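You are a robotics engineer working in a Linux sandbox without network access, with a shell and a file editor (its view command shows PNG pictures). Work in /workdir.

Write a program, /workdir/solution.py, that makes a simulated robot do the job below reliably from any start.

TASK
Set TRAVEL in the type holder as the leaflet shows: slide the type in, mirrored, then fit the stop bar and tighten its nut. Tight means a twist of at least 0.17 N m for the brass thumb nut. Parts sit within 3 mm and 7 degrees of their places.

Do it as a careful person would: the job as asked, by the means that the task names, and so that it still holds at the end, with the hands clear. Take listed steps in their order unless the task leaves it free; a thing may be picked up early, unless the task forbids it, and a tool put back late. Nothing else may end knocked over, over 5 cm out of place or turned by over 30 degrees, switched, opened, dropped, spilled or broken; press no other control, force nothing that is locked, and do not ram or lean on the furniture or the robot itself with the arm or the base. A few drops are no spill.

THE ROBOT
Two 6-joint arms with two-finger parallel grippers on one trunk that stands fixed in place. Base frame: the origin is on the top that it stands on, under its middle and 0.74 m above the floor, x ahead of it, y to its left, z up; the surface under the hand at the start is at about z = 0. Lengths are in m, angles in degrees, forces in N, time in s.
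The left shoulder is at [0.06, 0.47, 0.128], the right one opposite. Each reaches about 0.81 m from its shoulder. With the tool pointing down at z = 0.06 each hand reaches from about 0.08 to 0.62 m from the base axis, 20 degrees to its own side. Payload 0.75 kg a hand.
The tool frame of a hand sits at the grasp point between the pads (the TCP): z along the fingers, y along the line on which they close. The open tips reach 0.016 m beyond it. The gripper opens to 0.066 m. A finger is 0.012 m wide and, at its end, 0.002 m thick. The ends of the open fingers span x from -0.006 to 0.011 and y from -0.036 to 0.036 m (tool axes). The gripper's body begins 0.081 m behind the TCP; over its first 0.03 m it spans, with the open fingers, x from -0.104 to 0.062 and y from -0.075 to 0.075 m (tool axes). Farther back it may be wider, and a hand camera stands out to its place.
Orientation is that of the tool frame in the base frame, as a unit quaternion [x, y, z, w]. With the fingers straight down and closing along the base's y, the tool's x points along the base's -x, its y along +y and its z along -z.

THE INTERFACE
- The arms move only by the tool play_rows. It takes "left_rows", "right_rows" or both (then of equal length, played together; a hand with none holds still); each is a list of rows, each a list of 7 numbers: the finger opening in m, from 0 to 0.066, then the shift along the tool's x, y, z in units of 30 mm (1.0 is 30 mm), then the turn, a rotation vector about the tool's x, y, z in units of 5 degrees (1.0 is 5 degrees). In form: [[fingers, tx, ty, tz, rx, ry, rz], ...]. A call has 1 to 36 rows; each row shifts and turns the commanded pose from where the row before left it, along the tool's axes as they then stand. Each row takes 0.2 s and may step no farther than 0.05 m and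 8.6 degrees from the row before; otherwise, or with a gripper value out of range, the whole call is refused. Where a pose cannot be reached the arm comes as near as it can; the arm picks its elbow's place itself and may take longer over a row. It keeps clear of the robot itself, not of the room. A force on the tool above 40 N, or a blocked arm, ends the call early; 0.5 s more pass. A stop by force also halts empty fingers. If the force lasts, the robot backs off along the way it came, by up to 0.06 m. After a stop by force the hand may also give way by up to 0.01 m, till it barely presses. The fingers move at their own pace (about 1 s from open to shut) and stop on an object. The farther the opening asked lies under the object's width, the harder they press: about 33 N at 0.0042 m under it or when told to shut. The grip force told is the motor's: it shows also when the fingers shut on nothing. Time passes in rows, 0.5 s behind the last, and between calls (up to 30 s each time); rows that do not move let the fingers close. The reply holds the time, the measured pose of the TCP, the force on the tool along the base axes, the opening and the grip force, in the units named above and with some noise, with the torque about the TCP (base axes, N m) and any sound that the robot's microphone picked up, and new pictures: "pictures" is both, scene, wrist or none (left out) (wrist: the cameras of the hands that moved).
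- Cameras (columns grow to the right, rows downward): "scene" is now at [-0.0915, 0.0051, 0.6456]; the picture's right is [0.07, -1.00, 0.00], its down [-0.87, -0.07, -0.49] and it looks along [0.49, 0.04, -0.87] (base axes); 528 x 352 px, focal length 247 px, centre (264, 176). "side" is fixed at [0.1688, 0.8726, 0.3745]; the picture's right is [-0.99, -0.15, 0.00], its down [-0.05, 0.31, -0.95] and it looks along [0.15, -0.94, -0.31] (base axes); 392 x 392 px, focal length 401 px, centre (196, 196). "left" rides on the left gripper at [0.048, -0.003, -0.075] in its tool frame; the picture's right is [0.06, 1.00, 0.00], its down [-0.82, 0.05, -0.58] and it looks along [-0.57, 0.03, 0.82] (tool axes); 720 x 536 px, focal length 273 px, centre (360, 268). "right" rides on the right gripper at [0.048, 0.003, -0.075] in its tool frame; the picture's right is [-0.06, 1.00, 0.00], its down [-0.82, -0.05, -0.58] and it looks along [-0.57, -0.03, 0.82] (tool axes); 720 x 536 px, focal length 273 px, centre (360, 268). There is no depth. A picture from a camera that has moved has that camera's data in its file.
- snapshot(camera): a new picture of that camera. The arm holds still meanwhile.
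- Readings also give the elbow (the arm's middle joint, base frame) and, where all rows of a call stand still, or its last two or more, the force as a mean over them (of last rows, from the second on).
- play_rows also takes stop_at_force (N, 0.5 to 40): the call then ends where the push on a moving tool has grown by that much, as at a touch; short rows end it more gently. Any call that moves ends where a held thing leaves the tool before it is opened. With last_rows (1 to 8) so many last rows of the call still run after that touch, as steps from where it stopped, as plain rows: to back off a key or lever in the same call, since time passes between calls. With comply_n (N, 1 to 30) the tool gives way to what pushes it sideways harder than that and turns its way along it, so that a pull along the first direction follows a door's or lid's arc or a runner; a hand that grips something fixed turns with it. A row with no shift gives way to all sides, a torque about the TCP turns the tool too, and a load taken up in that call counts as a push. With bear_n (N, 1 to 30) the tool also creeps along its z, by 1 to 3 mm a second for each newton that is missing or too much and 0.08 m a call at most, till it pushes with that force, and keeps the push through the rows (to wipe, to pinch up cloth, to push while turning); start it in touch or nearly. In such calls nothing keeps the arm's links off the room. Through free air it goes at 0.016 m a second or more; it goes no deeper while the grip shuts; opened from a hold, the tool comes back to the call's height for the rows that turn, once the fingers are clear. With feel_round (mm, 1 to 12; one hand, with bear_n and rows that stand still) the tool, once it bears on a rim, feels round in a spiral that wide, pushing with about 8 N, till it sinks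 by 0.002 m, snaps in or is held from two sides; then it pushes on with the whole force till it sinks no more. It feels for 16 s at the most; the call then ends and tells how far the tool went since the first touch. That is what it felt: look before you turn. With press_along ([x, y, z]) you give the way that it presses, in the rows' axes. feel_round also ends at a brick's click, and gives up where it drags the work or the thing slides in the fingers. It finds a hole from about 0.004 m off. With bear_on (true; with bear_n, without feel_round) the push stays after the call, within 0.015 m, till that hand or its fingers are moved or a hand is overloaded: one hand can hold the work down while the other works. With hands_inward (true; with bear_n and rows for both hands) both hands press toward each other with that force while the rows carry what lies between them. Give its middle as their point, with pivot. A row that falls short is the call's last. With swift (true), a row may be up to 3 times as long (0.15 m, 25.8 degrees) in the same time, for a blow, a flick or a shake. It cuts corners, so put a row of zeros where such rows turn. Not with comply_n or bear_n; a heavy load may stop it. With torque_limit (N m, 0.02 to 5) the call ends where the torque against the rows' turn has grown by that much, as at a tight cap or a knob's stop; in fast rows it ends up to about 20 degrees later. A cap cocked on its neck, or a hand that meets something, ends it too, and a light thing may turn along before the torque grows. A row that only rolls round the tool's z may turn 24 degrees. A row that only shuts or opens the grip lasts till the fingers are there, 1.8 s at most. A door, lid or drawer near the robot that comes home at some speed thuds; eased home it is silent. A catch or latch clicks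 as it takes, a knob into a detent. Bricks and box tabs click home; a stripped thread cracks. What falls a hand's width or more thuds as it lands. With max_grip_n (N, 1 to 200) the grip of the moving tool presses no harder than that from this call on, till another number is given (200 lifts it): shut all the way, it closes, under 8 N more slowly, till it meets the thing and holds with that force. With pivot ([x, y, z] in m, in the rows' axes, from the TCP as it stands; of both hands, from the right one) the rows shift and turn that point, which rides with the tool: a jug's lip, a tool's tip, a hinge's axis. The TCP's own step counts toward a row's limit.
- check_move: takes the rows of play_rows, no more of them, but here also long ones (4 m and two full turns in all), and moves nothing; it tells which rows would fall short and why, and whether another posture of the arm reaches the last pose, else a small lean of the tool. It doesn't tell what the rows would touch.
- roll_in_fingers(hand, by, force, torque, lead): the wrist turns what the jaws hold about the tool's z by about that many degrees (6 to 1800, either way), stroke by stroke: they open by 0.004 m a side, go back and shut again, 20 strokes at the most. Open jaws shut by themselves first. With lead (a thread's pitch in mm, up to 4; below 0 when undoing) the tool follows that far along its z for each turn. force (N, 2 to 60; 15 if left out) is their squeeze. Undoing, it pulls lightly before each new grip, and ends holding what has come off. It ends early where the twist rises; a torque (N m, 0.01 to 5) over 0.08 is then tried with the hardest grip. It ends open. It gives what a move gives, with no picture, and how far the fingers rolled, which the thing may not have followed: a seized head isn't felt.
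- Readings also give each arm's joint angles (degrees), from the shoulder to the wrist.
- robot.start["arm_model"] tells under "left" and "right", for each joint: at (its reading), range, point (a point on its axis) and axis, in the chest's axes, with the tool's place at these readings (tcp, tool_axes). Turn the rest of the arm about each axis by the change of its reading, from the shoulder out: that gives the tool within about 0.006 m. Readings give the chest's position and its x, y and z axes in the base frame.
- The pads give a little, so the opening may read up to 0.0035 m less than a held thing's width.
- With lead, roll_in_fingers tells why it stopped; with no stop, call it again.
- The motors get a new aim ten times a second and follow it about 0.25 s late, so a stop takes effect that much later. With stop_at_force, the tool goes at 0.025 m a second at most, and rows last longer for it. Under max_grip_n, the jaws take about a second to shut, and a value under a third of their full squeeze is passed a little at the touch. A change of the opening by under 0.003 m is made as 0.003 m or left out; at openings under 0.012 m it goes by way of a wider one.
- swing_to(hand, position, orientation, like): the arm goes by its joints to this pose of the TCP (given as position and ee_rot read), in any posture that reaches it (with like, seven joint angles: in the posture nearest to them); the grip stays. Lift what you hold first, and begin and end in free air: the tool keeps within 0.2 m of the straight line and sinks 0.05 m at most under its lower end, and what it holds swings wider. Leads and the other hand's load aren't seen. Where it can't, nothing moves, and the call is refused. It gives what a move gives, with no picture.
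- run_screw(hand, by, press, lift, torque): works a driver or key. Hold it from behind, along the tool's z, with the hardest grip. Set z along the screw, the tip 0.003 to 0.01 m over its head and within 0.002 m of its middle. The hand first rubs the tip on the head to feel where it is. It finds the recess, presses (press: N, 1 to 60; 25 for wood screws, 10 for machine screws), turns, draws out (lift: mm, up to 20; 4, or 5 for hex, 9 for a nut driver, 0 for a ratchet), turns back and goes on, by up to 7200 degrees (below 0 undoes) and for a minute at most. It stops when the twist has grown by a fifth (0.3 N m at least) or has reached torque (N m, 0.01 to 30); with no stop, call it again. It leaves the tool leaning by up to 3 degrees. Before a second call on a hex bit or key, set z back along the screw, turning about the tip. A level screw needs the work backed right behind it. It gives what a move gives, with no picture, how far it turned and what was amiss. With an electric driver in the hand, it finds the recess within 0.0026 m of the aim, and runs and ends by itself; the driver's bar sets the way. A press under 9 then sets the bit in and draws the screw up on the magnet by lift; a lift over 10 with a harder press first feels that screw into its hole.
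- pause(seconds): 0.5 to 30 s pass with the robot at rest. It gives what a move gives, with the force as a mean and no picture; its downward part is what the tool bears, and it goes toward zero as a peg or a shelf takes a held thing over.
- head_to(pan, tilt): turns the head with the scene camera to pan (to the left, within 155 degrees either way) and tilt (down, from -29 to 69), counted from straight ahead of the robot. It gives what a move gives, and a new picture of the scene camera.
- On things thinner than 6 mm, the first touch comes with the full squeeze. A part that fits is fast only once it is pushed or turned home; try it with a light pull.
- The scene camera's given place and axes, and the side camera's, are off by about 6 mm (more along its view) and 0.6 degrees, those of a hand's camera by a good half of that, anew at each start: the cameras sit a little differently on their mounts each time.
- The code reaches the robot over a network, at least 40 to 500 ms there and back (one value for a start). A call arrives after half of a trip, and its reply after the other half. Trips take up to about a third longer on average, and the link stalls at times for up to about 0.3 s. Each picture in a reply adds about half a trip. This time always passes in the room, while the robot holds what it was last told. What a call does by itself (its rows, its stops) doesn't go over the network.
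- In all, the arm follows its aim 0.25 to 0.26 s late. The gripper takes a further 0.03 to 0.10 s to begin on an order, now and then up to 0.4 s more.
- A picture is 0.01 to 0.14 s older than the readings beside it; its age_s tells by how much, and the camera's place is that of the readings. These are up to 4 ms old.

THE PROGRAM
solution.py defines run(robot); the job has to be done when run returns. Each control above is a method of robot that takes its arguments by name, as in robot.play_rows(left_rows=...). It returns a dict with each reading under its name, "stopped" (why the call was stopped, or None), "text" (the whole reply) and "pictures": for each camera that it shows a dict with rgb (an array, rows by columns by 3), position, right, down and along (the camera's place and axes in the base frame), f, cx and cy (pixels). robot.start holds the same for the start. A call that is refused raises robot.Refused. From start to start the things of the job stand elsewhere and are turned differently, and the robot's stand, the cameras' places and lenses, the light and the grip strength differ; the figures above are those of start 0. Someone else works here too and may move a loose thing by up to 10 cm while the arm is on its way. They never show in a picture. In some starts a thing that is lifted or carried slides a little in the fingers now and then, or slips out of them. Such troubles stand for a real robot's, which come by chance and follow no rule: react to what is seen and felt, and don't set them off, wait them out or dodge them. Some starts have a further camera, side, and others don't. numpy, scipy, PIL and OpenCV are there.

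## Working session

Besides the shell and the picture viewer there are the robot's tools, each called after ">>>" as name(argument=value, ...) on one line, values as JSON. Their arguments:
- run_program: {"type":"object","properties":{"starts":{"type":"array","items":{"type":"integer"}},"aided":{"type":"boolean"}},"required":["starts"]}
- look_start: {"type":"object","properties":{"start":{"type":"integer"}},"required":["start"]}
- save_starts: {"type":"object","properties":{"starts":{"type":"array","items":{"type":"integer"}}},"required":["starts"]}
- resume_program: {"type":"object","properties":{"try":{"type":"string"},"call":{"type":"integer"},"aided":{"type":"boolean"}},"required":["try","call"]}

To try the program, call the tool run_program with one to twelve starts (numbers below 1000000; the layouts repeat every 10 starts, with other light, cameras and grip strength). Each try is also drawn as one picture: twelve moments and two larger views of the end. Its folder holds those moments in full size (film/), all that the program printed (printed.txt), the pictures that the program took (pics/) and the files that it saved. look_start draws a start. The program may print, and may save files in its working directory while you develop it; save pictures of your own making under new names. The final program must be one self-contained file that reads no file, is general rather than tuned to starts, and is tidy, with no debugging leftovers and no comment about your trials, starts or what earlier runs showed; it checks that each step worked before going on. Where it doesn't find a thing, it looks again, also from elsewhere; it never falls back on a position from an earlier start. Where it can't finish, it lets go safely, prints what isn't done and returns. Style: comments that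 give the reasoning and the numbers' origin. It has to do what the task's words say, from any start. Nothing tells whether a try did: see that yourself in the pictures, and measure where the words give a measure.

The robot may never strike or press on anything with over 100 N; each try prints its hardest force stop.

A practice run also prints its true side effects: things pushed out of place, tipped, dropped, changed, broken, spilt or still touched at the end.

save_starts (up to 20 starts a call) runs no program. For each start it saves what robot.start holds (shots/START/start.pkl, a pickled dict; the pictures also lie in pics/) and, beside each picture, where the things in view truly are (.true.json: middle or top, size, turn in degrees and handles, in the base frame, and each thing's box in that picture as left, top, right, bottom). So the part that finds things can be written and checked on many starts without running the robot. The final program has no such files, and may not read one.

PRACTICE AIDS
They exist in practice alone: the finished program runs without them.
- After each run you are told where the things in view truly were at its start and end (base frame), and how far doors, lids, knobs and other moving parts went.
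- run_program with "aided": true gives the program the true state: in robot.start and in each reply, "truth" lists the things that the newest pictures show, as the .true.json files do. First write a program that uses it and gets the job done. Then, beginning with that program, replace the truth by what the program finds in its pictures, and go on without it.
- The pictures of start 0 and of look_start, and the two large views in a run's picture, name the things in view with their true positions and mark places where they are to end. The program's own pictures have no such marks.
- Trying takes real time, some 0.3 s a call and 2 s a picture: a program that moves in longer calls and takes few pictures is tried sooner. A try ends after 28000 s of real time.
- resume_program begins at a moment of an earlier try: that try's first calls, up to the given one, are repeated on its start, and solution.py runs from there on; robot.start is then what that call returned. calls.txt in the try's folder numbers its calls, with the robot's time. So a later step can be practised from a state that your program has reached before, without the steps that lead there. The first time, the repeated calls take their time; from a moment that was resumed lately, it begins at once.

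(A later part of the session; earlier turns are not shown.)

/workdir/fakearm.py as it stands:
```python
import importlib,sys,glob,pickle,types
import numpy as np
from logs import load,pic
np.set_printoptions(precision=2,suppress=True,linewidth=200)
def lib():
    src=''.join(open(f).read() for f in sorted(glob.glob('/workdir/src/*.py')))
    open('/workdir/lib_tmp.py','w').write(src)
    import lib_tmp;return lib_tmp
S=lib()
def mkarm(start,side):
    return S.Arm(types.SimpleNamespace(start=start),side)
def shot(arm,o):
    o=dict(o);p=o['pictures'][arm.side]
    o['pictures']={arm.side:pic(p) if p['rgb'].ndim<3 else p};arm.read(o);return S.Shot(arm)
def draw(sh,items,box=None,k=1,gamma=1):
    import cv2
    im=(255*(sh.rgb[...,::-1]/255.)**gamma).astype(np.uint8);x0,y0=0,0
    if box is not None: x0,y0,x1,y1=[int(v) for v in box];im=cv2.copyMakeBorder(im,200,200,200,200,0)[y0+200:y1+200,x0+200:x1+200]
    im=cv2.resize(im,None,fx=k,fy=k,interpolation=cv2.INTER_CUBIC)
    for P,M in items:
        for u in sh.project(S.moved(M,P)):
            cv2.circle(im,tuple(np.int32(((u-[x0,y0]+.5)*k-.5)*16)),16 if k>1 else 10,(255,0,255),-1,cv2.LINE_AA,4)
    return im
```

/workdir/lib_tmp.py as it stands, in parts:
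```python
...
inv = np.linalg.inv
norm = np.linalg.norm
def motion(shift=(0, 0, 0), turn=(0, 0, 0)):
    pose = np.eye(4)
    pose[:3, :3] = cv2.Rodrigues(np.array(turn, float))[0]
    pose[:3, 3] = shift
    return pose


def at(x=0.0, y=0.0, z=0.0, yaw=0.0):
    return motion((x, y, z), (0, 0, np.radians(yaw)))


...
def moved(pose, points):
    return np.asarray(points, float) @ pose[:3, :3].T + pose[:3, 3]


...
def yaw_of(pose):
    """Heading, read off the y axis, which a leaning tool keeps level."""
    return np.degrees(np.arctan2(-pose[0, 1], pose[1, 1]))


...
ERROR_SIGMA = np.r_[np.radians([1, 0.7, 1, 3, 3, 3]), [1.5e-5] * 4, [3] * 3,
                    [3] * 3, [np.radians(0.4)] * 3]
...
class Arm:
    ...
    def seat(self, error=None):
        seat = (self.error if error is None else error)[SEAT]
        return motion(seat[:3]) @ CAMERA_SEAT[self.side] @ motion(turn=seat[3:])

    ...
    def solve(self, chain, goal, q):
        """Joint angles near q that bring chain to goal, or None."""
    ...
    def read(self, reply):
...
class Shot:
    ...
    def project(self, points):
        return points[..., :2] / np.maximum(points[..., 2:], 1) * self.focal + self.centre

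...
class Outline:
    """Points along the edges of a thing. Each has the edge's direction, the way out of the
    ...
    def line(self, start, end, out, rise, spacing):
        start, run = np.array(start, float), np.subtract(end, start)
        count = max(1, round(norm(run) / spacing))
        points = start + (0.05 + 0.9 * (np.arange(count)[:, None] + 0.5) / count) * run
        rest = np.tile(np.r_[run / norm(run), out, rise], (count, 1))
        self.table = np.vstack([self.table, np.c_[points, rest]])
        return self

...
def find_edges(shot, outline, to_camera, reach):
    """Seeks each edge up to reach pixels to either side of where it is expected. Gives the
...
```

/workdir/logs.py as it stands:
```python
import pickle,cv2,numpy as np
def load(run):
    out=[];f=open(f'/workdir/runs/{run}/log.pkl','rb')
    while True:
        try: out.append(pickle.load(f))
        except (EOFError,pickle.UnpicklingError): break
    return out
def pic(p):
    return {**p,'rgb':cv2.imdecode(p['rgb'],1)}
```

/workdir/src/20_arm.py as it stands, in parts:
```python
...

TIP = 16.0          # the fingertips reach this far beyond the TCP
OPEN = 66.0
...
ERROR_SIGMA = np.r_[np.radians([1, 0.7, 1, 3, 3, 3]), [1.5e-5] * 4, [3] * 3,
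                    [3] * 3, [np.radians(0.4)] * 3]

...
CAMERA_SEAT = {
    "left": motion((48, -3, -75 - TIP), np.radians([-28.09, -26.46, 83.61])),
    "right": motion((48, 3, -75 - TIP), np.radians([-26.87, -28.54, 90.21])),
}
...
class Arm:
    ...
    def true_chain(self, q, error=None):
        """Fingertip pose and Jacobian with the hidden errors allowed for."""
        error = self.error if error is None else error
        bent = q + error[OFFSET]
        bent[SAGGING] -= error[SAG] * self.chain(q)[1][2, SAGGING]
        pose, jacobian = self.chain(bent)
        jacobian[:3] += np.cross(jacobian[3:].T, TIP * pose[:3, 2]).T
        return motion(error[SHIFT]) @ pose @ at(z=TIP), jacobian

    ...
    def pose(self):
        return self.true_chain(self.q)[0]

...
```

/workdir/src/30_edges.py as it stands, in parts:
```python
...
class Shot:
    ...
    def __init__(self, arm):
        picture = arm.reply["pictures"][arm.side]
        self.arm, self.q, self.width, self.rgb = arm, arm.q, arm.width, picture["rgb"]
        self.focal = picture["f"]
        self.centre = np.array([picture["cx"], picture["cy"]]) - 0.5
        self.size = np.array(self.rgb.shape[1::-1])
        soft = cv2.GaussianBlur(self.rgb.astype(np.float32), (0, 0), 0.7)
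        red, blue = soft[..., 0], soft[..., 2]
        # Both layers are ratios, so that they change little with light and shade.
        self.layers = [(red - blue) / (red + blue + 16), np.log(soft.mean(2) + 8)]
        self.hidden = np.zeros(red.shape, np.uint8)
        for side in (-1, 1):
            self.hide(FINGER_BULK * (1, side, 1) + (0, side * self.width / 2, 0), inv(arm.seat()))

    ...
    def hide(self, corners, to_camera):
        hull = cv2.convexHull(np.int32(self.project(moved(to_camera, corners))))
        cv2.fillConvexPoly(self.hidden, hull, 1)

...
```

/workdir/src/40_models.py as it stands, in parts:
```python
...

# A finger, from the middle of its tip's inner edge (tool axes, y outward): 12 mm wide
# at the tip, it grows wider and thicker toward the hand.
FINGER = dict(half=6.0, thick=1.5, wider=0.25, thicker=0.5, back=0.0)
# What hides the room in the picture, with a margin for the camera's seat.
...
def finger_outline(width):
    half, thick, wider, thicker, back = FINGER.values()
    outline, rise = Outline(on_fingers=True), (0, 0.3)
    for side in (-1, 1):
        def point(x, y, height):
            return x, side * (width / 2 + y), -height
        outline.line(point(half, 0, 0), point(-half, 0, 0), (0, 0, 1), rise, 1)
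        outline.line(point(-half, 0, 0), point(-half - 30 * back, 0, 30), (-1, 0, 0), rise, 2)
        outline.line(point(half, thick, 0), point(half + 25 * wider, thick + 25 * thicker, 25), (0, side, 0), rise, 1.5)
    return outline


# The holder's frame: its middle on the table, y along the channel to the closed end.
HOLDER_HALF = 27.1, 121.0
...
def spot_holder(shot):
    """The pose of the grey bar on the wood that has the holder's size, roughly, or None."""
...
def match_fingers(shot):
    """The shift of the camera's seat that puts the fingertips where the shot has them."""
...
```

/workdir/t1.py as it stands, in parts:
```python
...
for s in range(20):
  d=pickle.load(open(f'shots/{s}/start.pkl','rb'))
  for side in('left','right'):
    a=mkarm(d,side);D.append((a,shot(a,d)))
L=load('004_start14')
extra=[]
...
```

View /workdir/v/a.png

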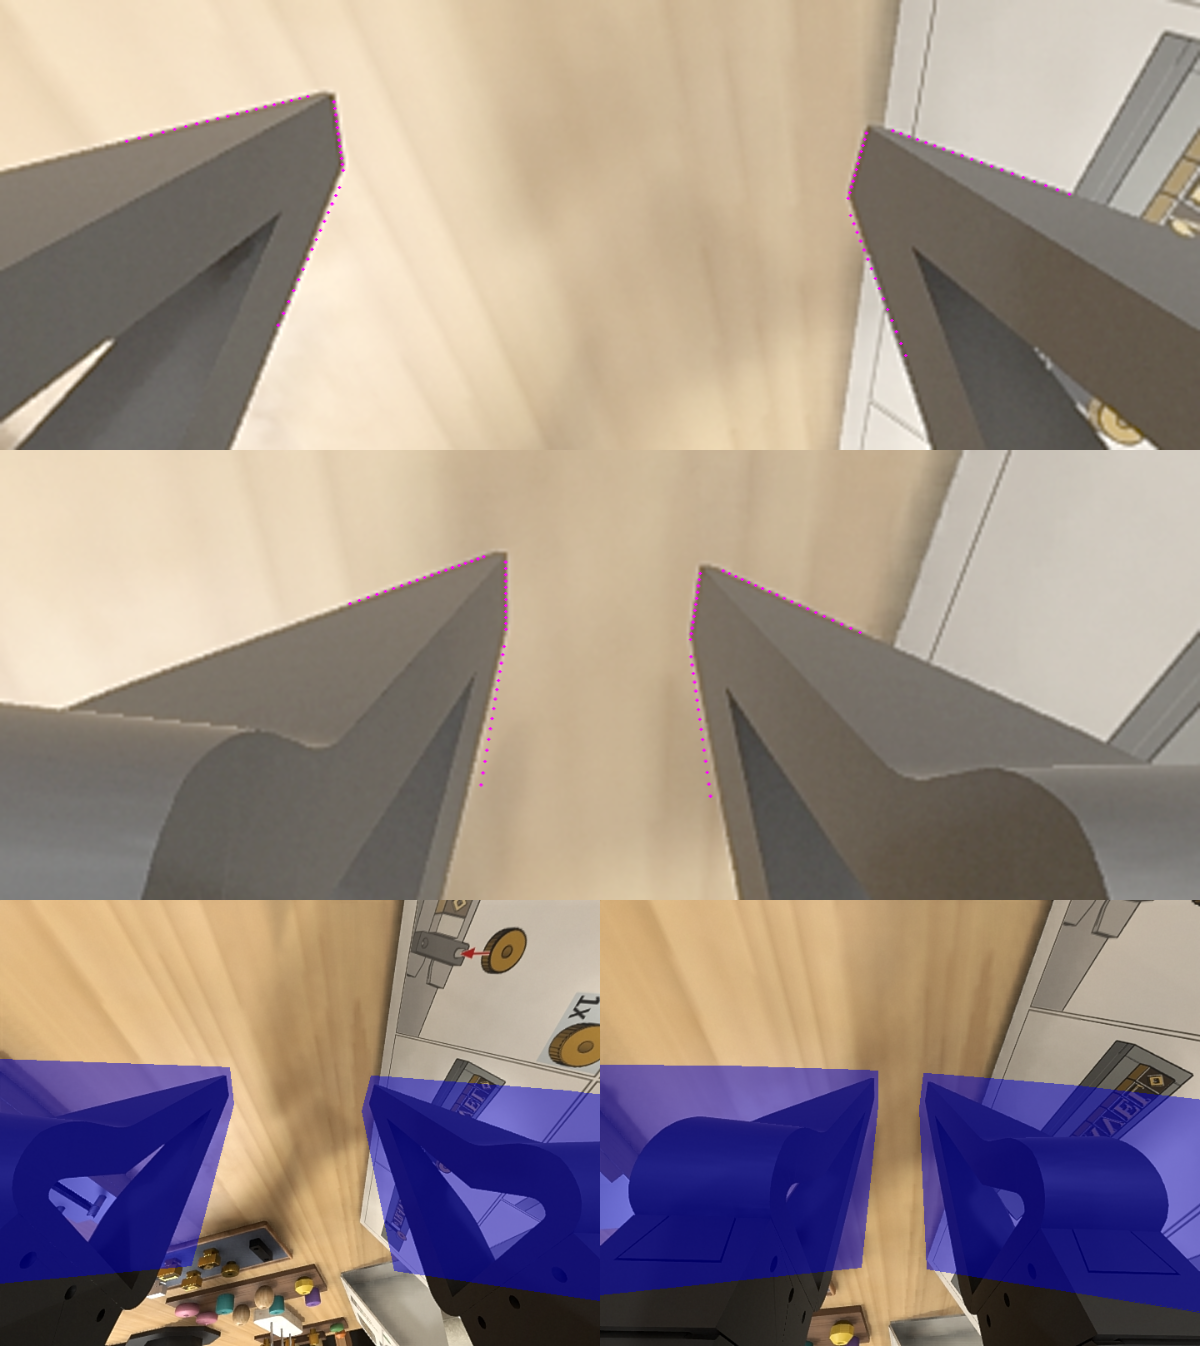

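```bash
cd /workdir && python - <<'E'
s=open('src/40_models.py').read()
s=s.replace("back=0.0)","back=0.2, splay=0.05)")
s=s.replace("half, thick, wider, thicker, back = FINGER.values()","half, thick, wider, thicker, back, splay = FINGER.values()")
s=s.replace("point(-half - 30 * back, 0, 30)","point(-half - 30 * back, 30 * splay, 30)")
open('src/40_models.py','w').write(s)
s=open('t1.py').read()
s=s.replace("x[:5]","x[:6]").replace("x[5:8]","x[6:9]").replace("x.x[5:]","x.x[6:]").replace("np.set_printoptions","np.set_printoptions")
s=s.replace("D=[]","np.set_printoptions(precision=3)\nD=[]")
open('t1.py','w').write(s)
E
time python t1.py
```

```text
[ 6.035  1.52   0.207  0.551  0.236  0.088 -0.093  0.007 -0.063] 0.6864548459932316 mean [-1.226 -0.123  2.567 -0.737 -0.012 -0.022] sd [2.764 1.696 2.733 0.447 0.151 0.214] 0.4184782608695652
[ 6.039  1.524  0.199  0.546  0.239  0.1   -0.027  0.001 -0.013] 0.426856439184642 mean [-0.88  -0.137  1.448 -0.778 -0.004 -0.002] sd [2.752 1.703 2.82  0.259 0.115 0.233] 0.7391304347826086
[ 6.04   1.527  0.195  0.54   0.239  0.103 -0.022  0.    -0.004] 0.27754975266700227 mean [-1.059 -0.123  0.912 -0.584 -0.011 -0.004] sd [2.76  1.754 2.787 0.191 0.102 0.234] 0.782608695652174
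[ 6.04   1.527  0.193  0.539  0.239  0.103 -0.     0.    -0.   ] 0.2539424102227318 mean [-1.175 -0.129  0.826 -0.52  -0.007 -0.003] sd [2.778 1.768 2.776 0.171 0.096 0.238] 0.782608695652174
[ 6.04   1.528  0.192  0.538  0.239  0.102 -0.     0.    -0.   ] 0.24103516707334088 mean [-1.225 -0.128  0.804 -0.497 -0.007 -0.003] sd [2.78  1.768 2.775 0.167 0.096 0.238] 0.782608695652174
[ 6.04   1.528  0.191  0.538  0.239  0.102 -0.     0.    -0.   ] 0.23288509012485212 mean [-1.276 -0.128  0.784 -0.473 -0.007 -0.003] sd [2.781 1.767 2.773 0.163 0.097 0.238] 0.782608695652174
[-0.839  0.063  0.366 -0.48   0.03  -0.075] [-2.015 -0.271  1.063 -0.412 -0.048  0.079] [[ 1.849 -0.636 -1.465 -0.941  0.298 -0.149]
 [ 1.65  -0.575  5.805 -1.078 -0.243 -0.036]]
real	0m12.269s
user	0m12.579s
sys	0m0.523s
```

View /workdir/v/a.png

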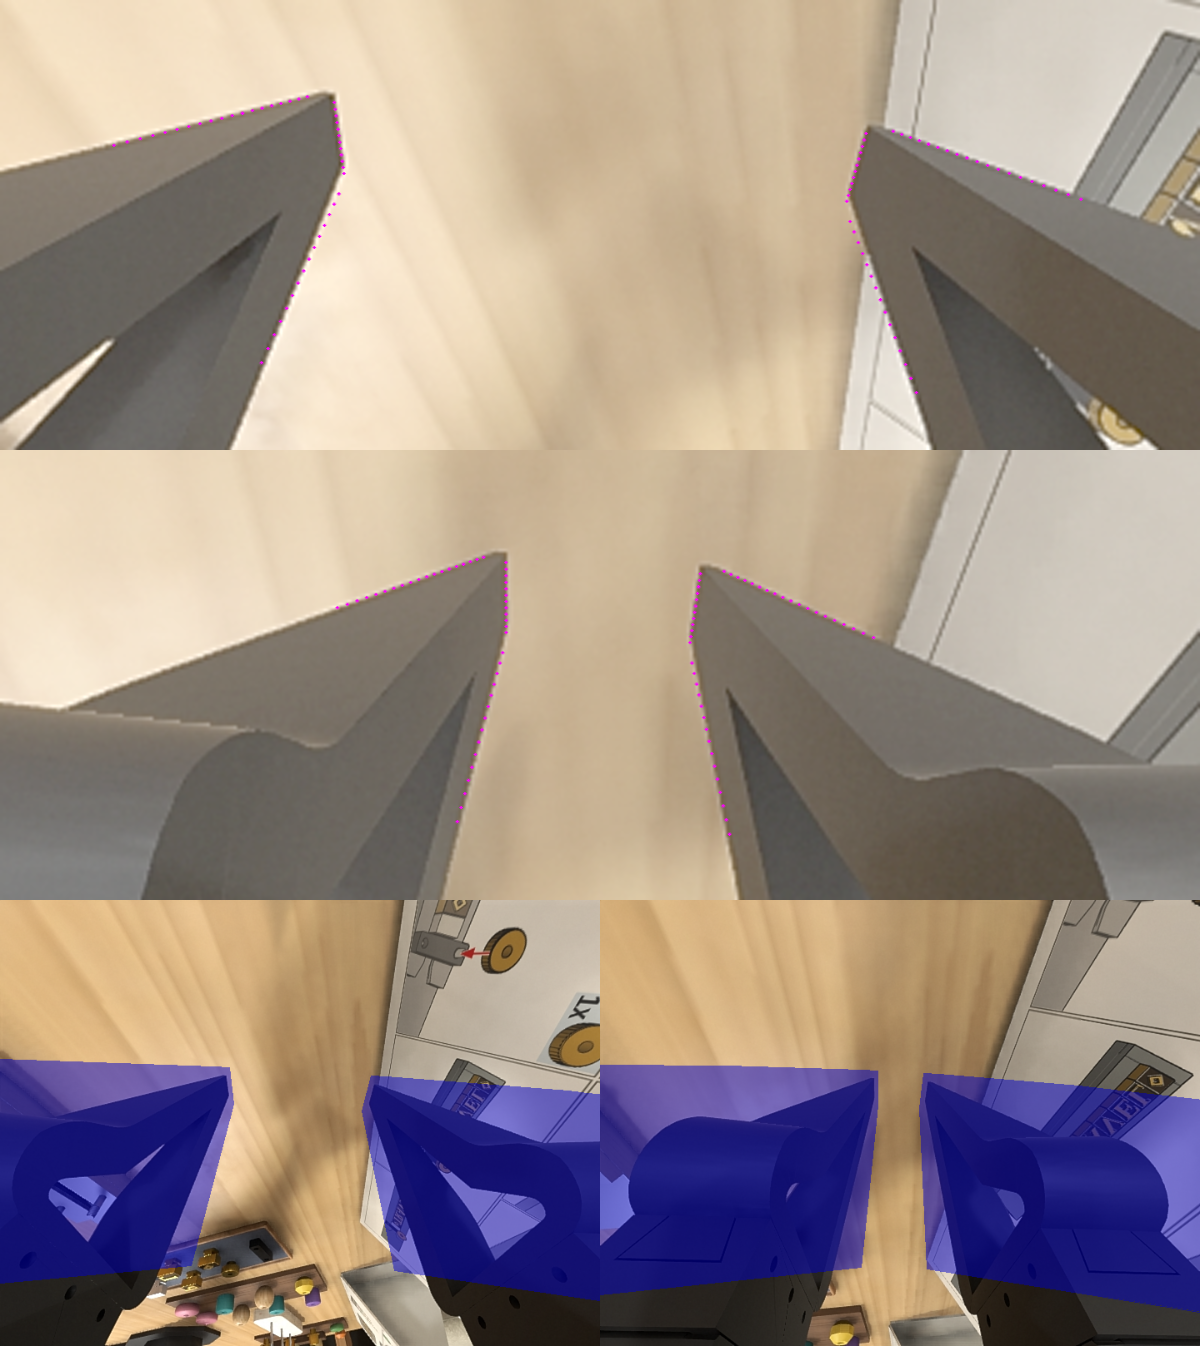

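```bash
cd /workdir && cat > t3.py <<'E'
from fakearm import *
import cv2
from scipy.optimize import least_squares
from scipy.sparse import lil_matrix
np.set_printoptions(precision=3)
D=[]
for s in range(20):
  d=pickle.load(open(f'shots/{s}/start.pkl','rb'))
  for side in('left','right'):
    a=mkarm(d,side);D.append((a,[shot(a,d)]))
L=load('004_start14')
for side,ii in(('left',(128,130,131,132,133)),('right',(152,153,154,155,156))):
    a=mkarm(L[0][2],side);D.append((a,[shot(a,L[i][2]) for i in ii]))
G=D
names='hp hm thick wider thicker back splay dy dz'.split()
p0=np.array([6,6,1.5,.2,.54,.2,.1,0,0.]);ps=np.array([1,1,1,.05,.3,.3,.3,1,1])
def outline(p,width):
    hp,hm,thick,wider,thicker,back,splay,dy,dz=p
    o=S.Outline(True);rise=(0,.3)
    def ln(a,b,out,n): o.line(a,b,out,rise,np.linalg.norm(np.subtract(a,b))/n)
    for side in(-1,1):
        def point(x,y,h): return x,side*(width/2+y+dy),dz-h
        ln(point(hp,0,0),point(-hm,0,0),(0,0,1),12)
        ln(point(-hm,0,0),point(-hm-25*back,25*splay,25),(-1,0,0),16)
        ln(point(hp,thick,0),point(hp+20*wider,thick+20*thicker,20),(0,side,0),16)
    return o
for a,ss in G: a.error[S.SEAT][:3]=S.match_fingers(ss[0])
x=np.r_[p0,np.concatenate([a.error[S.SEAT] for a,_ in G])];N=len(p0)
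sg=S.ERROR_SIGMA[S.SEAT]
M=lambda a,n:S.inv(a.seat(np.r_[np.zeros(13),n]))
for reach in (8,6,4,3,2,2):
    E=[[S.find_edges(s,outline(x[:N],s.width),M(a,x[N+6*k:N+6*k+6]),reach) for s in ss] for k,(a,ss) in enumerate(G)]
    def res(x,parts=False):
        r=[];O={}
        for k,((a,ss),ee) in enumerate(zip(G,E)):
            n=x[N+6*k:N+6*k+6];m=M(a,n);rr=[]
            for s,(i,uv,nn,_) in zip(ss,ee):
                if s.width not in O:O[s.width]=outline(x[:N],s.width).points
                e=((s.project(S.moved(m,O[s.width][i]))-uv)*nn).sum(1)
                rr.append(e/np.sqrt(1+np.abs(e)/.5) if not parts else e)
            r.append(np.r_[np.concatenate(rr),n/sg])
        return r if parts else np.r_[np.concatenate(r),(x[:N]-p0)/ps]
    pr=res(x,True);sp=lil_matrix((sum(map(len,pr))+N,len(x)));sp[:,:N]=1;o=0
    for k,r in enumerate(pr): sp[o:o+len(r),N+6*k:N+6*k+6]=1;o+=len(r)
    from scipy.optimize._numdiff import approx_derivative
    for it in range(4):
        J=approx_derivative(res,x,method='2-point',sparsity=sp,abs_step=1e-5).toarray();r=res(x)
        x=x-np.linalg.solve(J.T@J,J.T@r)
    Z=x[N:].reshape(-1,6).copy();Z[:,3:]=np.degrees(Z[:,3:])
    print(dict(zip(names,x[:N].round(3).tolist())),np.median(np.abs(np.concatenate([r[:-6] for r in res(x,True)]))),'\n  mean',Z.mean(0),'sd',Z.std(0))
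print(Z[-2:],np.sqrt(np.diag(np.linalg.inv(J.T@J)))[:N+6]*.4)
a,ss=G[-2];a.error[S.SEAT]=x[-12:-6]
im=[draw(s,[(outline(x[:N],s.width).points,S.inv(a.seat()))],(160,180,560,330),3,.5) for s in (ss[0],ss[3])]
cv2.imwrite('v/a.png',np.vstack(im))
E
time python t3.py
```

```text
{'hp': 7.164, 'hm': 3.066, 'thick': 1.744, 'wider': 0.211, 'thicker': 0.403, 'back': 0.343, 'splay': 0.1, 'dy': 0.055, 'dz': -0.269} 0.13082631744180828 
  mean [-0.875 -0.168  0.058 -0.006  0.004 -0.   ] sd [2.628 1.749 2.753 0.094 0.132 0.208]
{'hp': 7.093, 'hm': 2.692, 'thick': 1.669, 'wider': 0.211, 'thicker': 0.415, 'back': 0.346, 'splay': 0.093, 'dy': 0.018, 'dz': -0.24} 0.10208205103870219 
  mean [-0.94  -0.151  0.052 -0.023 -0.001 -0.001] sd [2.628 1.738 2.739 0.096 0.12  0.22 ]
{'hp': 7.105, 'hm': 2.676, 'thick': 1.668, 'wider': 0.21, 'thicker': 0.42, 'back': 0.349, 'splay': 0.095, 'dy': 0.018, 'dz': -0.282} 0.09634196817015564 
  mean [-0.946 -0.175  0.061 -0.024  0.002 -0.009] sd [2.633 1.74  2.772 0.094 0.12  0.215]
{'hp': 7.114, 'hm': 2.674, 'thick': 1.649, 'wider': 0.209, 'thicker': 0.42, 'back': 0.349, 'splay': 0.095, 'dy': 0.017, 'dz': -0.29} 0.09480292774426421 
  mean [-0.948 -0.177  0.063 -0.024  0.002 -0.009] sd [2.638 1.74  2.773 0.095 0.12  0.211]
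{'hp': 7.132, 'hm': 2.672, 'thick': 1.603, 'wider': 0.208, 'thicker': 0.425, 'back': 0.349, 'splay': 0.095, 'dy': 0.017, 'dz': -0.307} 0.09253201724992656 
  mean [-0.953 -0.185  0.066 -0.024  0.004 -0.01 ] sd [2.648 1.743 2.781 0.097 0.12  0.205]
{'hp': 7.133, 'hm': 2.67, 'thick': 1.604, 'wider': 0.208, 'thicker': 0.424, 'back': 0.349, 'splay': 0.095, 'dy': 0.017, 'dz': -0.314} 0.0925138933650168 
  mean [-0.954 -0.188  0.068 -0.025  0.004 -0.011] sd [2.652 1.745 2.788 0.097 0.12  0.202]
[[ 1.202 -0.464 -3.067  0.226  0.268 -0.158]
 [ 0.993 -1.021  4.135  0.163 -0.027  0.042]] [0.164 0.161 0.19  0.004 0.015 0.005 0.003 0.025 0.179 0.234 0.255 0.212 0.002 0.002 0.001]
real	0m10.483s
user	0m12.199s
sys	0m0.553s
```

View /workdir/v/a.png

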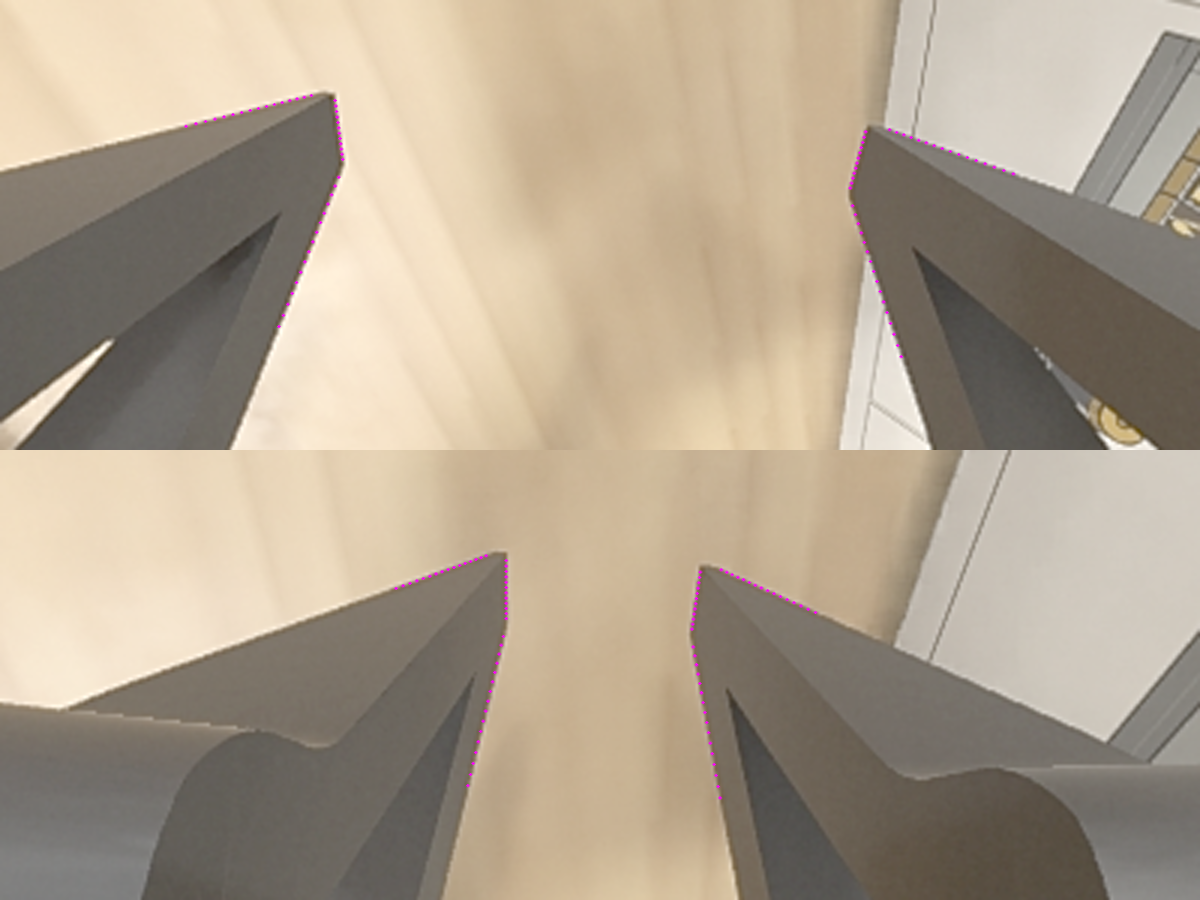

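```bash
cd /workdir && rm -f an3.pkl && python - <<'E'
s=open('src/20_arm.py').read()
s=s.replace("TIP = 16.0          # the fingertips reach this far beyond the TCP","TIP = np.array([2.8, 0, 16])    # the middle between the fingertips, from the TCP")
s=s.replace("motion((48, -3, -75 - TIP)","motion((48, -3, -75) - TIP").replace("motion((48, 3, -75 - TIP)","motion((48, 3, -75) - TIP")
s=s.replace("np.cross(jacobian[3:].T, TIP * pose[:3, 2]).T","np.cross(jacobian[3:].T, pose[:3, :3] @ TIP).T").replace("pose @ at(z=TIP), jacobian","pose @ motion(TIP), jacobian")
s=s.replace("[3] * 3, [np.radians(0.4)] * 3]","[3] * 3, [np.radians(0.3)] * 3]")
open('src/20_arm.py','w').write(s)
s=open('src/40_models.py').read()
i=s.index("# A finger, from");j=s.index("# The holder's frame")
s=s[:i]+'''# A finger, from the middle of its tip's inner edge (tool axes, y outward). It grows
# wider and thicker toward the hand, and its inner face falls back.
FINGER_HALF, FINGER_THICK = 4.9, 1.6
FRONT_EDGE, BACK_EDGE = np.array([0.208, 0.424, -1]), np.array([-0.349, 0.095, -1])
# Corners of the blade and the base, which hide the room, with a margin of some pixels.
FINGER_BULK = [np.array([(6.5, -1, 0), (6.5, 3, 0), (-6, -1, 0), (16, 23, -42), (-25, 3, -55), (0, 25, -65)]),
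               np.array([(14, 10, -38), (14, 150, -38), (-25, 3, -55), (-50, 4, -80), (-50, 150, -80)])]


def finger_outline(width):
    outline, rise = Outline(on_fingers=True), (0, 0.3)
    front, back = np.array([FINGER_HALF, width / 2, 0]), np.array([-FINGER_HALF, width / 2, 0])
    outer = front + (0, FINGER_THICK, 0)
    for side in (-1, 1):
        mirror = 1, side, 1
        outline.line(front * mirror, back * mirror, (0, 0, 1), rise, 0.8)
        outline.line(back * mirror, (back + 25 * BACK_EDGE) * mirror, (-1, 0, 0), rise, 1.6)
        outline.line(outer * mirror, (outer + 20 * FRONT_EDGE) * mirror, (0, side, 0), rise, 1.4)
    return outline


'''+s[j:]
open('src/40_models.py','w').write(s)
s=open('src/30_edges.py').read()
s=s.replace('''            self.hide(FINGER_BULK * (1, side, 1) + (0, side * self.width / 2, 0), inv(arm.seat()))''','''            for bulk in FINGER_BULK:
                self.hide((bulk + (0, self.width / 2, 0)) * (1, side, 1), inv(arm.seat()))''')
open('src/30_edges.py','w').write(s)
E
cat > t4.py <<'E'
from fakearm import *
import cv2,time,json
L=load('004_start14')
a=mkarm(L[0][2],'left')
a.error[S.SEAT][:3]=S.match_fingers(shot(a,L[0][2]));print(a.error[S.SEAT])
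ss=[shot(a,L[i][2]) for i in (128,132,134)]
cv2.imwrite('v/a.png',np.hstack([np.where(s.hidden[...,None],s.rgb//2+np.uint8([0,0,100]),s.rgb)[...,::-1] for s in ss]))
for i,(n,kw,o,tag) in enumerate(L):
    if 'left' in o.get('pictures',{}):
        s=shot(a,o);t=time.time();h=S.spot_holder(s)
        print(i,tag,a.pose[:3,3],round(S.yaw_of(a.pose)),None if h is None else (h[:2,3],round(S.yaw_of(h))),round(time.time()-t,2))
print([t for t in L[0][2]['truth'] if 'holder' in t['name']])
E
python t4.py
```

```text
[ 2.3  -0.14 -3.27  0.    0.    0.  ]
0  [398.88 430.37 246.26] 0 None 0.12
2 ('left', array([0.33, 0.06, 0.09]), array([[-0.,  1.,  0.],
       [ 1.,  0.,  0.],
       [ 0.,  0., -1.]])) [383.37 122.32  92.22] -76 None 0.11
11 ('left', array([0.34, 0.06, 0.09]), array([[-0.,  1.,  0.],
       [ 1.,  0.,  0.],
       [ 0.,  0., -1.]])) [394.24 126.09 101.28] -75 None 0.11
25 ('left', array([0.32, 0.06, 0.09]), array([[-0.,  1.,  0.],
       [ 1.,  0.,  0.],
       [ 0.,  0., -1.]])) [377.29 123.1   93.3 ] -74 None 0.11
39 ('left', array([0.33, 0.07, 0.09]), array([[-0.,  1.,  0.],
       [ 1.,  0.,  0.],
       [ 0.,  0., -1.]])) [379.36 132.79  95.4 ] -75 None 0.11
53 ('left', array([0.33, 0.05, 0.09]), array([[-0.,  1.,  0.],
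       [ 1.,  0.,  0.],
       [ 0.,  0., -1.]])) [391.27 117.15 101.69] -74 None 0.11
67 ('left', array([0.33, 0.06, 0.1 ]), array([[-0.,  1.,  0.],
       [ 1.,  0.,  0.],
       [ 0.,  0., -1.]])) [381.74 125.81 101.95] -75 None 0.11
81 ('left', array([0.33, 0.06, 0.08]), array([[-0.,  1.,  0.],
       [ 1.,  0.,  0.],
       [ 0.,  0., -1.]])) [386.25 121.8   91.95] -75 None 0.11
89 ('left', array([0.34, 0.06, 0.08]), array([[-0.16,  0.99,  0.06],
       [ 0.96,  0.17, -0.21],
       [-0.21,  0.03, -0.98]])) [394.49 123.3   83.8 ] -66 None 0.11
90 ('left', array([0.35, 0.12, 0.14]), array([[-0.16,  0.99,  0.06],
       [ 0.95,  0.14,  0.27],
       [ 0.26,  0.1 , -0.96]])) [383.14 191.71 153.28] -67 None 0.11
91 ('left', array([0.29, 0.16, 0.09]), array([[-0.02,  1.  , -0.02],
       [ 0.99,  0.02,  0.1 ],
       [ 0.1 , -0.02, -0.99]])) [325.54 207.38  93.14] -73 (array([330., 133.]), 6) 0.11
92 ('left', array([0.29, 0.03, 0.12]), array([[-0.76,  0.65,  0.02],
       [ 0.65,  0.76, -0.06],
       [-0.06, -0.03, -1.  ]])) [353.02  90.31 130.72] -25 (array([321., 130.]), 3) 0.11
93 ('left', array([0.37, 0.21, 0.12]), array([[-0.77,  0.63, -0.11],
       [ 0.63,  0.77, -0.04],
       [ 0.06, -0.1 , -0.99]])) [381.54 266.86 130.67] -24 (array([333., 118.]), 3) 0.11
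94 ('left', array([0.35, 0.12, 0.1 ]), array([[-0.01, -0.99, -0.12],
       [-0.98, -0.02,  0.2 ],
       [-0.2 ,  0.12, -0.97]])) [385.59 180.42 108.12] 106 (array([321., 136.]), 0) 0.1
95 ('left', array([0.32, 0.12, 0.1 ]), array([[-0.08, -0.99, -0.11],
       [-0.99,  0.09, -0.05],
       [ 0.06,  0.11, -0.99]])) [356.13 172.24 104.53] 100 (array([324., 136.]), 3) 0.12
96 ('left', array([0.31, 0.13, 0.08]), array([[-0.97, -0.16,  0.16],
       [-0.17,  0.98, -0.05],
       [-0.15, -0.07, -0.99]])) [347.09 183.97  87.62] 25 (array([333., 136.]), 6) 0.11
97 ('left', array([0.36, 0.02, 0.1 ]), array([[-0.99,  0.04,  0.15],
       [ 0.03,  1.  , -0.08],
       [-0.15, -0.07, -0.99]])) [421.87  89.36 111.21] 13 None 0.12
98 ('left', array([0.29, 0.09, 0.09]), array([[ 0.21,  0.98, -0.06],
       [ 0.98, -0.21, -0.03],
       [-0.04, -0.06, -1.  ]])) [344.44 141.16  94.79] -87 (array([324., 124.]), 6) 0.12
99 ('left', array([0.34, 0.05, 0.14]), array([[ 0.2 ,  0.97,  0.1 ],
       [ 0.98, -0.2 , -0.09],
       [-0.07,  0.12, -0.99]])) [395.64 122.87 139.95] -87 None 0.12
100 ('left', array([0.33, 0.2 , 0.11]), array([[ 0.04,  0.99,  0.14],
       [ 1.  , -0.03, -0.07],
       [-0.06,  0.14, -0.99]])) [343.5  252.43 117.76] -77 (array([333., 121.]), 3) 0.11
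101 ('left', array([0.37, 0.1 , 0.13]), array([[-0.99, -0.01,  0.15],
       [-0.02,  1.  , -0.02],
       [-0.15, -0.02, -0.99]])) [405.38 172.23 140.27] 15 None 0.11
102 ('left', array([0.35, 0.15, 0.14]), array([[-0.97,  0.18,  0.14],
       [ 0.2 ,  0.98,  0.09],
       [-0.12,  0.12, -0.99]])) [377.86 213.71 148.36] 5 None 0.11
103 ('left', array([0.37, 0.01, 0.14]), array([[-0.23,  0.97,  0.08],
       [ 0.96,  0.21,  0.21],
       [ 0.18,  0.13, -0.97]])) [435.75  96.07 152.06] -61 None 0.11
104 ('left', array([0.36, 0.17, 0.11]), array([[-0.59,  0.78,  0.19],
       [ 0.79,  0.61, -0.05],
       [-0.16,  0.12, -0.98]])) [383.12 237.59 115.6 ] -37 (array([333., 127.]), 3) 0.12
105 ('left', array([0.31, 0.12, 0.11]), array([[ 0.24,  0.97,  0.  ],
       [ 0.96, -0.23, -0.13],
       [-0.12,  0.03, -0.99]])) [350.22 175.02 115.01] -87 (array([327., 118.]), 3) 0.12
106 ('left', array([0.29, 0.15, 0.08]), array([[-0.8 ,  0.6 ,  0.08],
       [ 0.61,  0.79,  0.09],
       [-0.01,  0.12, -0.99]])) [324.01 202.15  88.37] -21 (array([333., 136.]), 6) 0.12
107 ('left', array([0.3 , 0.18, 0.08]), array([[-0.04, -1.  , -0.01],
       [-0.97,  0.03,  0.24],
       [-0.24,  0.02, -0.97]])) [316.62 224.96  87.58] 102 None 0.12
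108 ('left', array([0.31, 0.06, 0.14]), array([[ 0.14,  0.99, -0.03],
       [ 0.97, -0.13,  0.2 ],
       [ 0.2 , -0.06, -0.98]])) [325.12 213.79  95.43] 125 None 0.11
109 ('left', array([0.34, 0.12, 0.13]), array([[ 0.11,  0.99,  0.09],
       [ 0.99, -0.11,  0.04],
       [ 0.05,  0.09, -1.  ]])) [342.79 157.3   66.23] 128 (array([321., 145.]), 6) 0.12
110 ('left', array([0.34, 0.2 , 0.1 ]), array([[-1.  , -0.03,  0.05],
       [-0.03,  0.99,  0.1 ],
       [-0.05,  0.1 , -0.99]])) [342.89 157.3   66.23] 128 (array([321., 145.]), 6) 0.12
111 ('left', array([0.3 , 0.09, 0.14]), array([[-0.82,  0.58,  0.02],
       [ 0.58,  0.81,  0.1 ],
       [ 0.04,  0.09, -0.99]])) [460.89 177.83  94.25] 93 None 0.11
112 ('left', array([0.29, 0.08, 0.08]), array([[-0.08,  1.  ,  0.05],
       [ 0.99,  0.07,  0.12],
       [ 0.12,  0.06, -0.99]])) [464.02 188.06  43.17] 41 None 0.12
113 ('left', array([0.37, 0.04, 0.14]), array([[-1.  ,  0.06, -0.04],
       [ 0.06,  1.  , -0.  ],
       [ 0.04, -0.  , -1.  ]])) [473.47 259.2  103.75] 121 None 0.11
114 ('left', array([0.37, 0.17, 0.1 ]), array([[ 0.12,  0.99,  0.08],
       [ 0.97, -0.1 , -0.2 ],
       [-0.19,  0.1 , -0.98]])) [360.6  205.66  65.85] 31 None 0.12
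115 ('left', array([0.33, 0.08, 0.14]), array([[-0.16, -0.99, -0.05],
       [-0.97,  0.15,  0.21],
       [-0.2 ,  0.09, -0.98]])) [416.98 207.37  94.6 ] 138 None 0.12
116 ('left', array([0.34, 0.2 , 0.14]), array([[-0.13,  0.99, -0.05],
       [ 0.97,  0.12, -0.19],
       [-0.19, -0.07, -0.98]])) [326.09 282.21 122.73] -27 None 0.11
117 ('left', array([0.3 , 0.14, 0.13]), array([[-0.65,  0.74,  0.16],
       [ 0.73,  0.67, -0.15],
       [-0.21,  0.02, -0.98]])) [346.66 227.47  89.45] 7 (array([333., 148.]), 6) 0.12
118 ('left', array([0.34, 0.05, 0.11]), array([[-0.01,  0.99,  0.13],
       [ 0.98, -0.02,  0.21],
       [ 0.21,  0.13, -0.97]])) [436.15 210.29  58.48] -37 None 0.12
119 ('left', array([0.34, 0.01, 0.13]), array([[ 0.05, -0.99,  0.09],
       [-0.99, -0.06, -0.09],
       [ 0.09, -0.09, -0.99]])) [477.48 181.59  56.18] 147 None 0.11
120 ('left', array([0.34, 0.05, 0.12]), array([[-0.72,  0.68,  0.1 ],
       [ 0.65,  0.72, -0.25],
       [-0.24, -0.12, -0.96]])) [477.96 182.16  52.95] 144 None 0.11
121 ('left', array([0.33, 0.16, 0.09]), array([[-0.23, -0.96,  0.14],
       [-0.97,  0.24,  0.09],
       [-0.12, -0.11, -0.99]])) [504.4   75.79  30.14] -97 None 0.11
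122 ('left', array([0.32, 0.18, 0.11]), array([[-0.21,  0.97,  0.14],
       [ 0.97,  0.23, -0.11],
       [-0.14,  0.11, -0.98]])) [504.32  76.33  29.98] -100 None 0.11
123 ('left', array([0.3 , 0.02, 0.08]), array([[-0.07,  0.99, -0.09],
       [ 1.  ,  0.07, -0.  ],
       [ 0.  , -0.09, -1.  ]])) [503.5   75.06  26.29] -100 None 0.11
124 ('left', array([0.34, 0.07, 0.12]), array([[-0.69,  0.72,  0.06],
       [ 0.72,  0.69,  0.05],
       [-0.  ,  0.08, -1.  ]])) [542.02 104.15  53.  ] -65 None 0.11
125 ('left', array([0.3 , 0.13, 0.09]), array([[-0.01, -1.  ,  0.09],
       [-0.97,  0.03,  0.25],
       [-0.25, -0.09, -0.96]])) [522.76 169.2   17.3 ] 70 None 0.11
126 ('left', array([0.37, 0.17, 0.11]), array([[-0.81,  0.58,  0.07],
       [ 0.58,  0.81,  0.  ],
       [-0.05,  0.04, -1.  ]])) [595.7  189.14  48.48] -53 None 0.11
127 ('left', array([0.36, 0.02, 0.13]), array([[ 0.09,  0.99,  0.05],
       [ 0.96, -0.07, -0.26],
       [-0.26,  0.08, -0.96]])) [564.59  93.18  69.59] -95 None 0.12
128 ('left', array([0.33, 0.09, 0.14]), array([[ 0.21,  0.98,  0.06],
       [ 0.97, -0.21, -0.12],
       [-0.11,  0.08, -0.99]])) [532.36 163.08  62.24] -103 None 0.12
130 ('left', array([0.33, 0.05, 0.1 ]), array([[-0.,  1.,  0.],
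       [ 1.,  0.,  0.],
       [ 0.,  0., -1.]])) [532.47 126.92  36.57] -91 None 0.11
131 ('left', array([0.33, 0.05, 0.1 ]), array([[-0.,  1.,  0.],
       [ 1.,  0.,  0.],
       [ 0.,  0., -1.]])) [532.13 126.96  36.98] -91 None 0.11
132 ('left', array([0.33, 0.05, 0.1 ]), array([[-0.,  1.,  0.],
       [ 1.,  0.,  0.],
       [ 0.,  0., -1.]])) [534.06 125.72  36.07] -91 None 0.12
133 ('left', array([0.33, 0.05, 0.1 ]), array([[-0.,  1.,  0.],
       [ 1.,  0.,  0.],
       [ 0.,  0., -1.]])) [534.04 125.39  35.57] -91 None 0.12
134 ('left', array([0.33, 0.05, 0.1 ]), array([[-0.,  1.,  0.],
       [ 1.,  0.,  0.],
       [ 0.,  0., -1.]])) [533.94 125.39  35.17] -91 None 0.11
[{'name': 'steel type holder', 'centre': [0.33, 0.132, 0.02], 'size': [0.242, 0.054, 0.04], 'yaw': -90.0, 'tilt': 0, 'foot_top_z': [0.0, 0.04]}]
```

View /workdir/v/a.png

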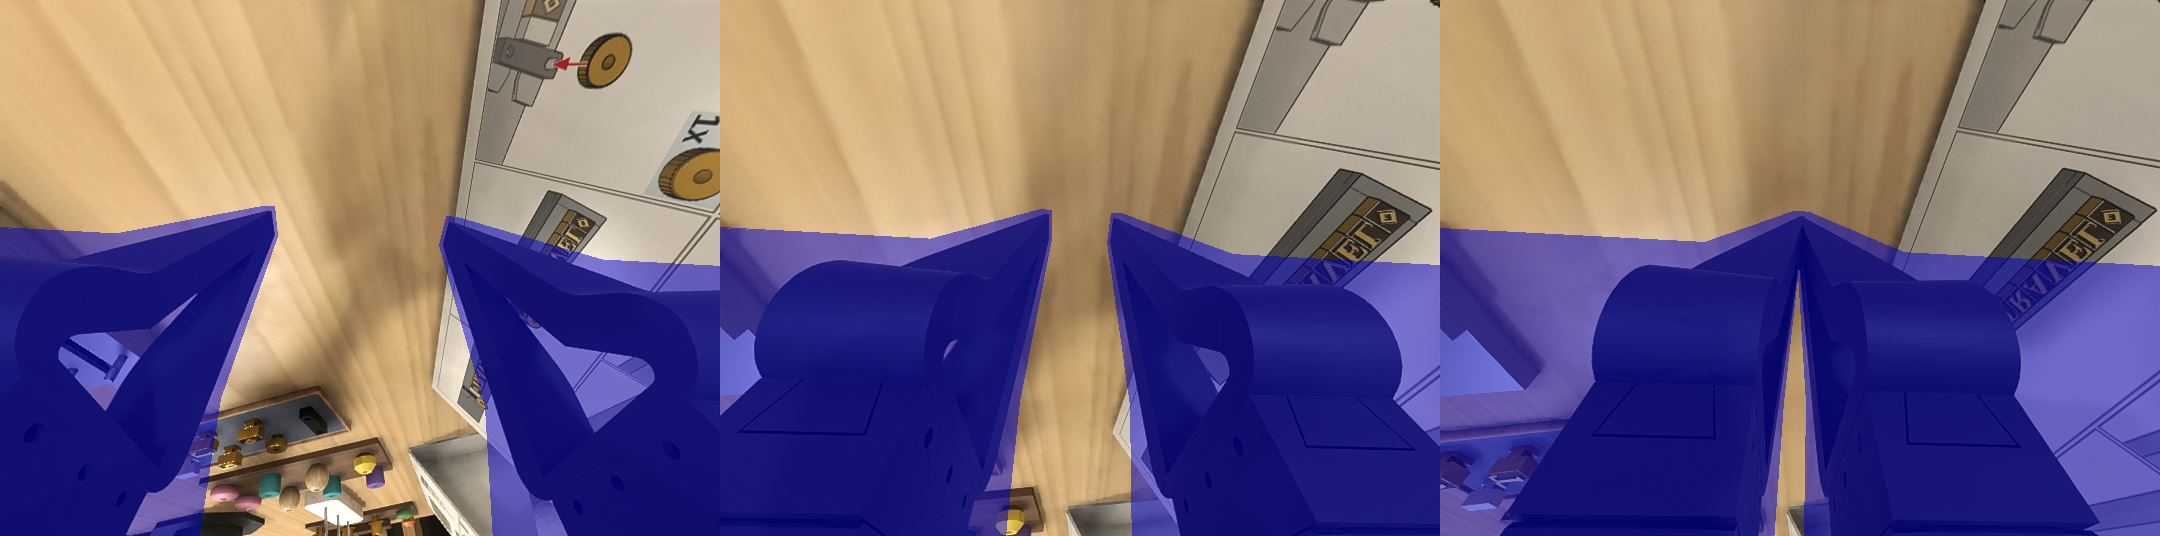

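```bash
cd /workdir && python - <<'E'
import json,glob,numpy as np
for s in range(10):
    T={}
    for f in glob.glob(f'shots/{s}/pics/*.true.json')+glob.glob(f'shots/{s}/*.true.json'):
        d=json.load(open(f))
        for t in (d if isinstance(d,list) else d['things']): T[(t['name'],str(t.get('centre',t.get('middle'))))]=t
    if s==0: print(sorted(set(k[0] for k in T)));print([t for k,t in T.items() if 'leaf' in k[0]])
    out=[]
    for (n,_),t in sorted(T.items()):
        c=np.array(t.get('centre',t.get('middle',[0,0,0])))*1000
        if 'leaf' in n: out.append(f"{n}{c.round().astype(int).tolist()}{t['size']}{t['yaw']}")
        elif any(w in n for w in('letter','ornament','spacer','stop bar','thumb nut')) and c[1]<150 and c[1]>-160: out.append(f"{n.split()[1]}({c[0]:.0f},{c[1]:.0f})L{np.hypot(c[0]-60,c[1]-470):.0f}")
    print(s,' '.join(out))
E
```

```text
['black stop bar', 'blank type spacer', 'brass a letter', 'brass diamond ornament', 'brass e letter', 'brass l letter', 'brass r letter', 'brass t letter', 'brass thumb nut', 'brass v letter', 'candle holder leaflet', 'purple drum bead', 'teal drum bead', 'terrazzo candle base', 'wooden ball bead']
[{'name': 'candle holder leaflet', 'centre': [0.605, -0.495, 0.133], 'size': [0.42, 0.193, 0.265], 'yaw': -90.0, 'tilt': 0, 'foot_top_z': [0.0, 0.265]}]
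0 stop(338,-86)L622 type(165,-118)L597 a(163,-68)L548 diamond(275,-64)L576 l(219,-66)L559 thumb(281,-113)L623 candle holder leaflet[605, -495, 133][0.42, 0.193, 0.265]-90.0
1 stop(414,-63)L640 type(244,-109)L608 a(238,-60)L559 diamond(349,-46)L591 l(293,-53)L573 thumb(359,-95)L639 candle holder leaflet[605, -445, 133][0.42, 0.193, 0.265]-90.0
2 stop(406,-62)L635 type(231,-47)L545 a(242,2)L502 diamond(352,-23)L573 l(297,-11)L536 thumb(344,-73)L613 candle holder leaflet[605, -445, 133][0.42, 0.193, 0.265]-90.0
3 stop(351,-19)L569 type(176,-41)L524 a(177,9)L476 diamond(289,7)L517 l(233,8)L493 thumb(292,-43)L563 candle holder leaflet[605, -445, 133][0.42, 0.193, 0.265]-90.0
4 stop(420,-101)L675 type(247,-132)L630 a(245,-82)L582 diamond(357,-78)L623 l(301,-80)L600 p(303,-130)L647 thumb(363,-128)L670
5 stop(337,-82)L618 type(164,-115)L594 a(162,-65)L545 diamond(274,-60)L572 l(218,-62)L555 p(220,-112)L604 thumb(280,-110)L620
6 stop(331,-22)L562 type(175,-103)L584 a(159,-56)L535 diamond(264,-19)L530 l(211,-37)L529 thumb(285,-65)L580 candle holder leaflet[605, -445, 133][0.42, 0.193, 0.265]-90.0
7 stop(383,-81)L639 type(211,-117)L606 a(208,-67)L557 diamond(320,-60)L590 l(264,-64)L572 thumb(327,-110)L639 candle holder leaflet[605, -495, 133][0.42, 0.193, 0.265]-90.0
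8 stop(347,-41)L586 type(175,-78)L560 a(172,-28)L510 diamond(284,-21)L540 l(228,-24)L522 p(231,-74)L570 thumb(291,-70)L587
9 stop(409,-44)L621 type(240,-90)L588 a(233,-41)L539 diamond(344,-27)L572 l(289,-34)L554 p(295,-83)L601 thumb(355,-76)L621
```

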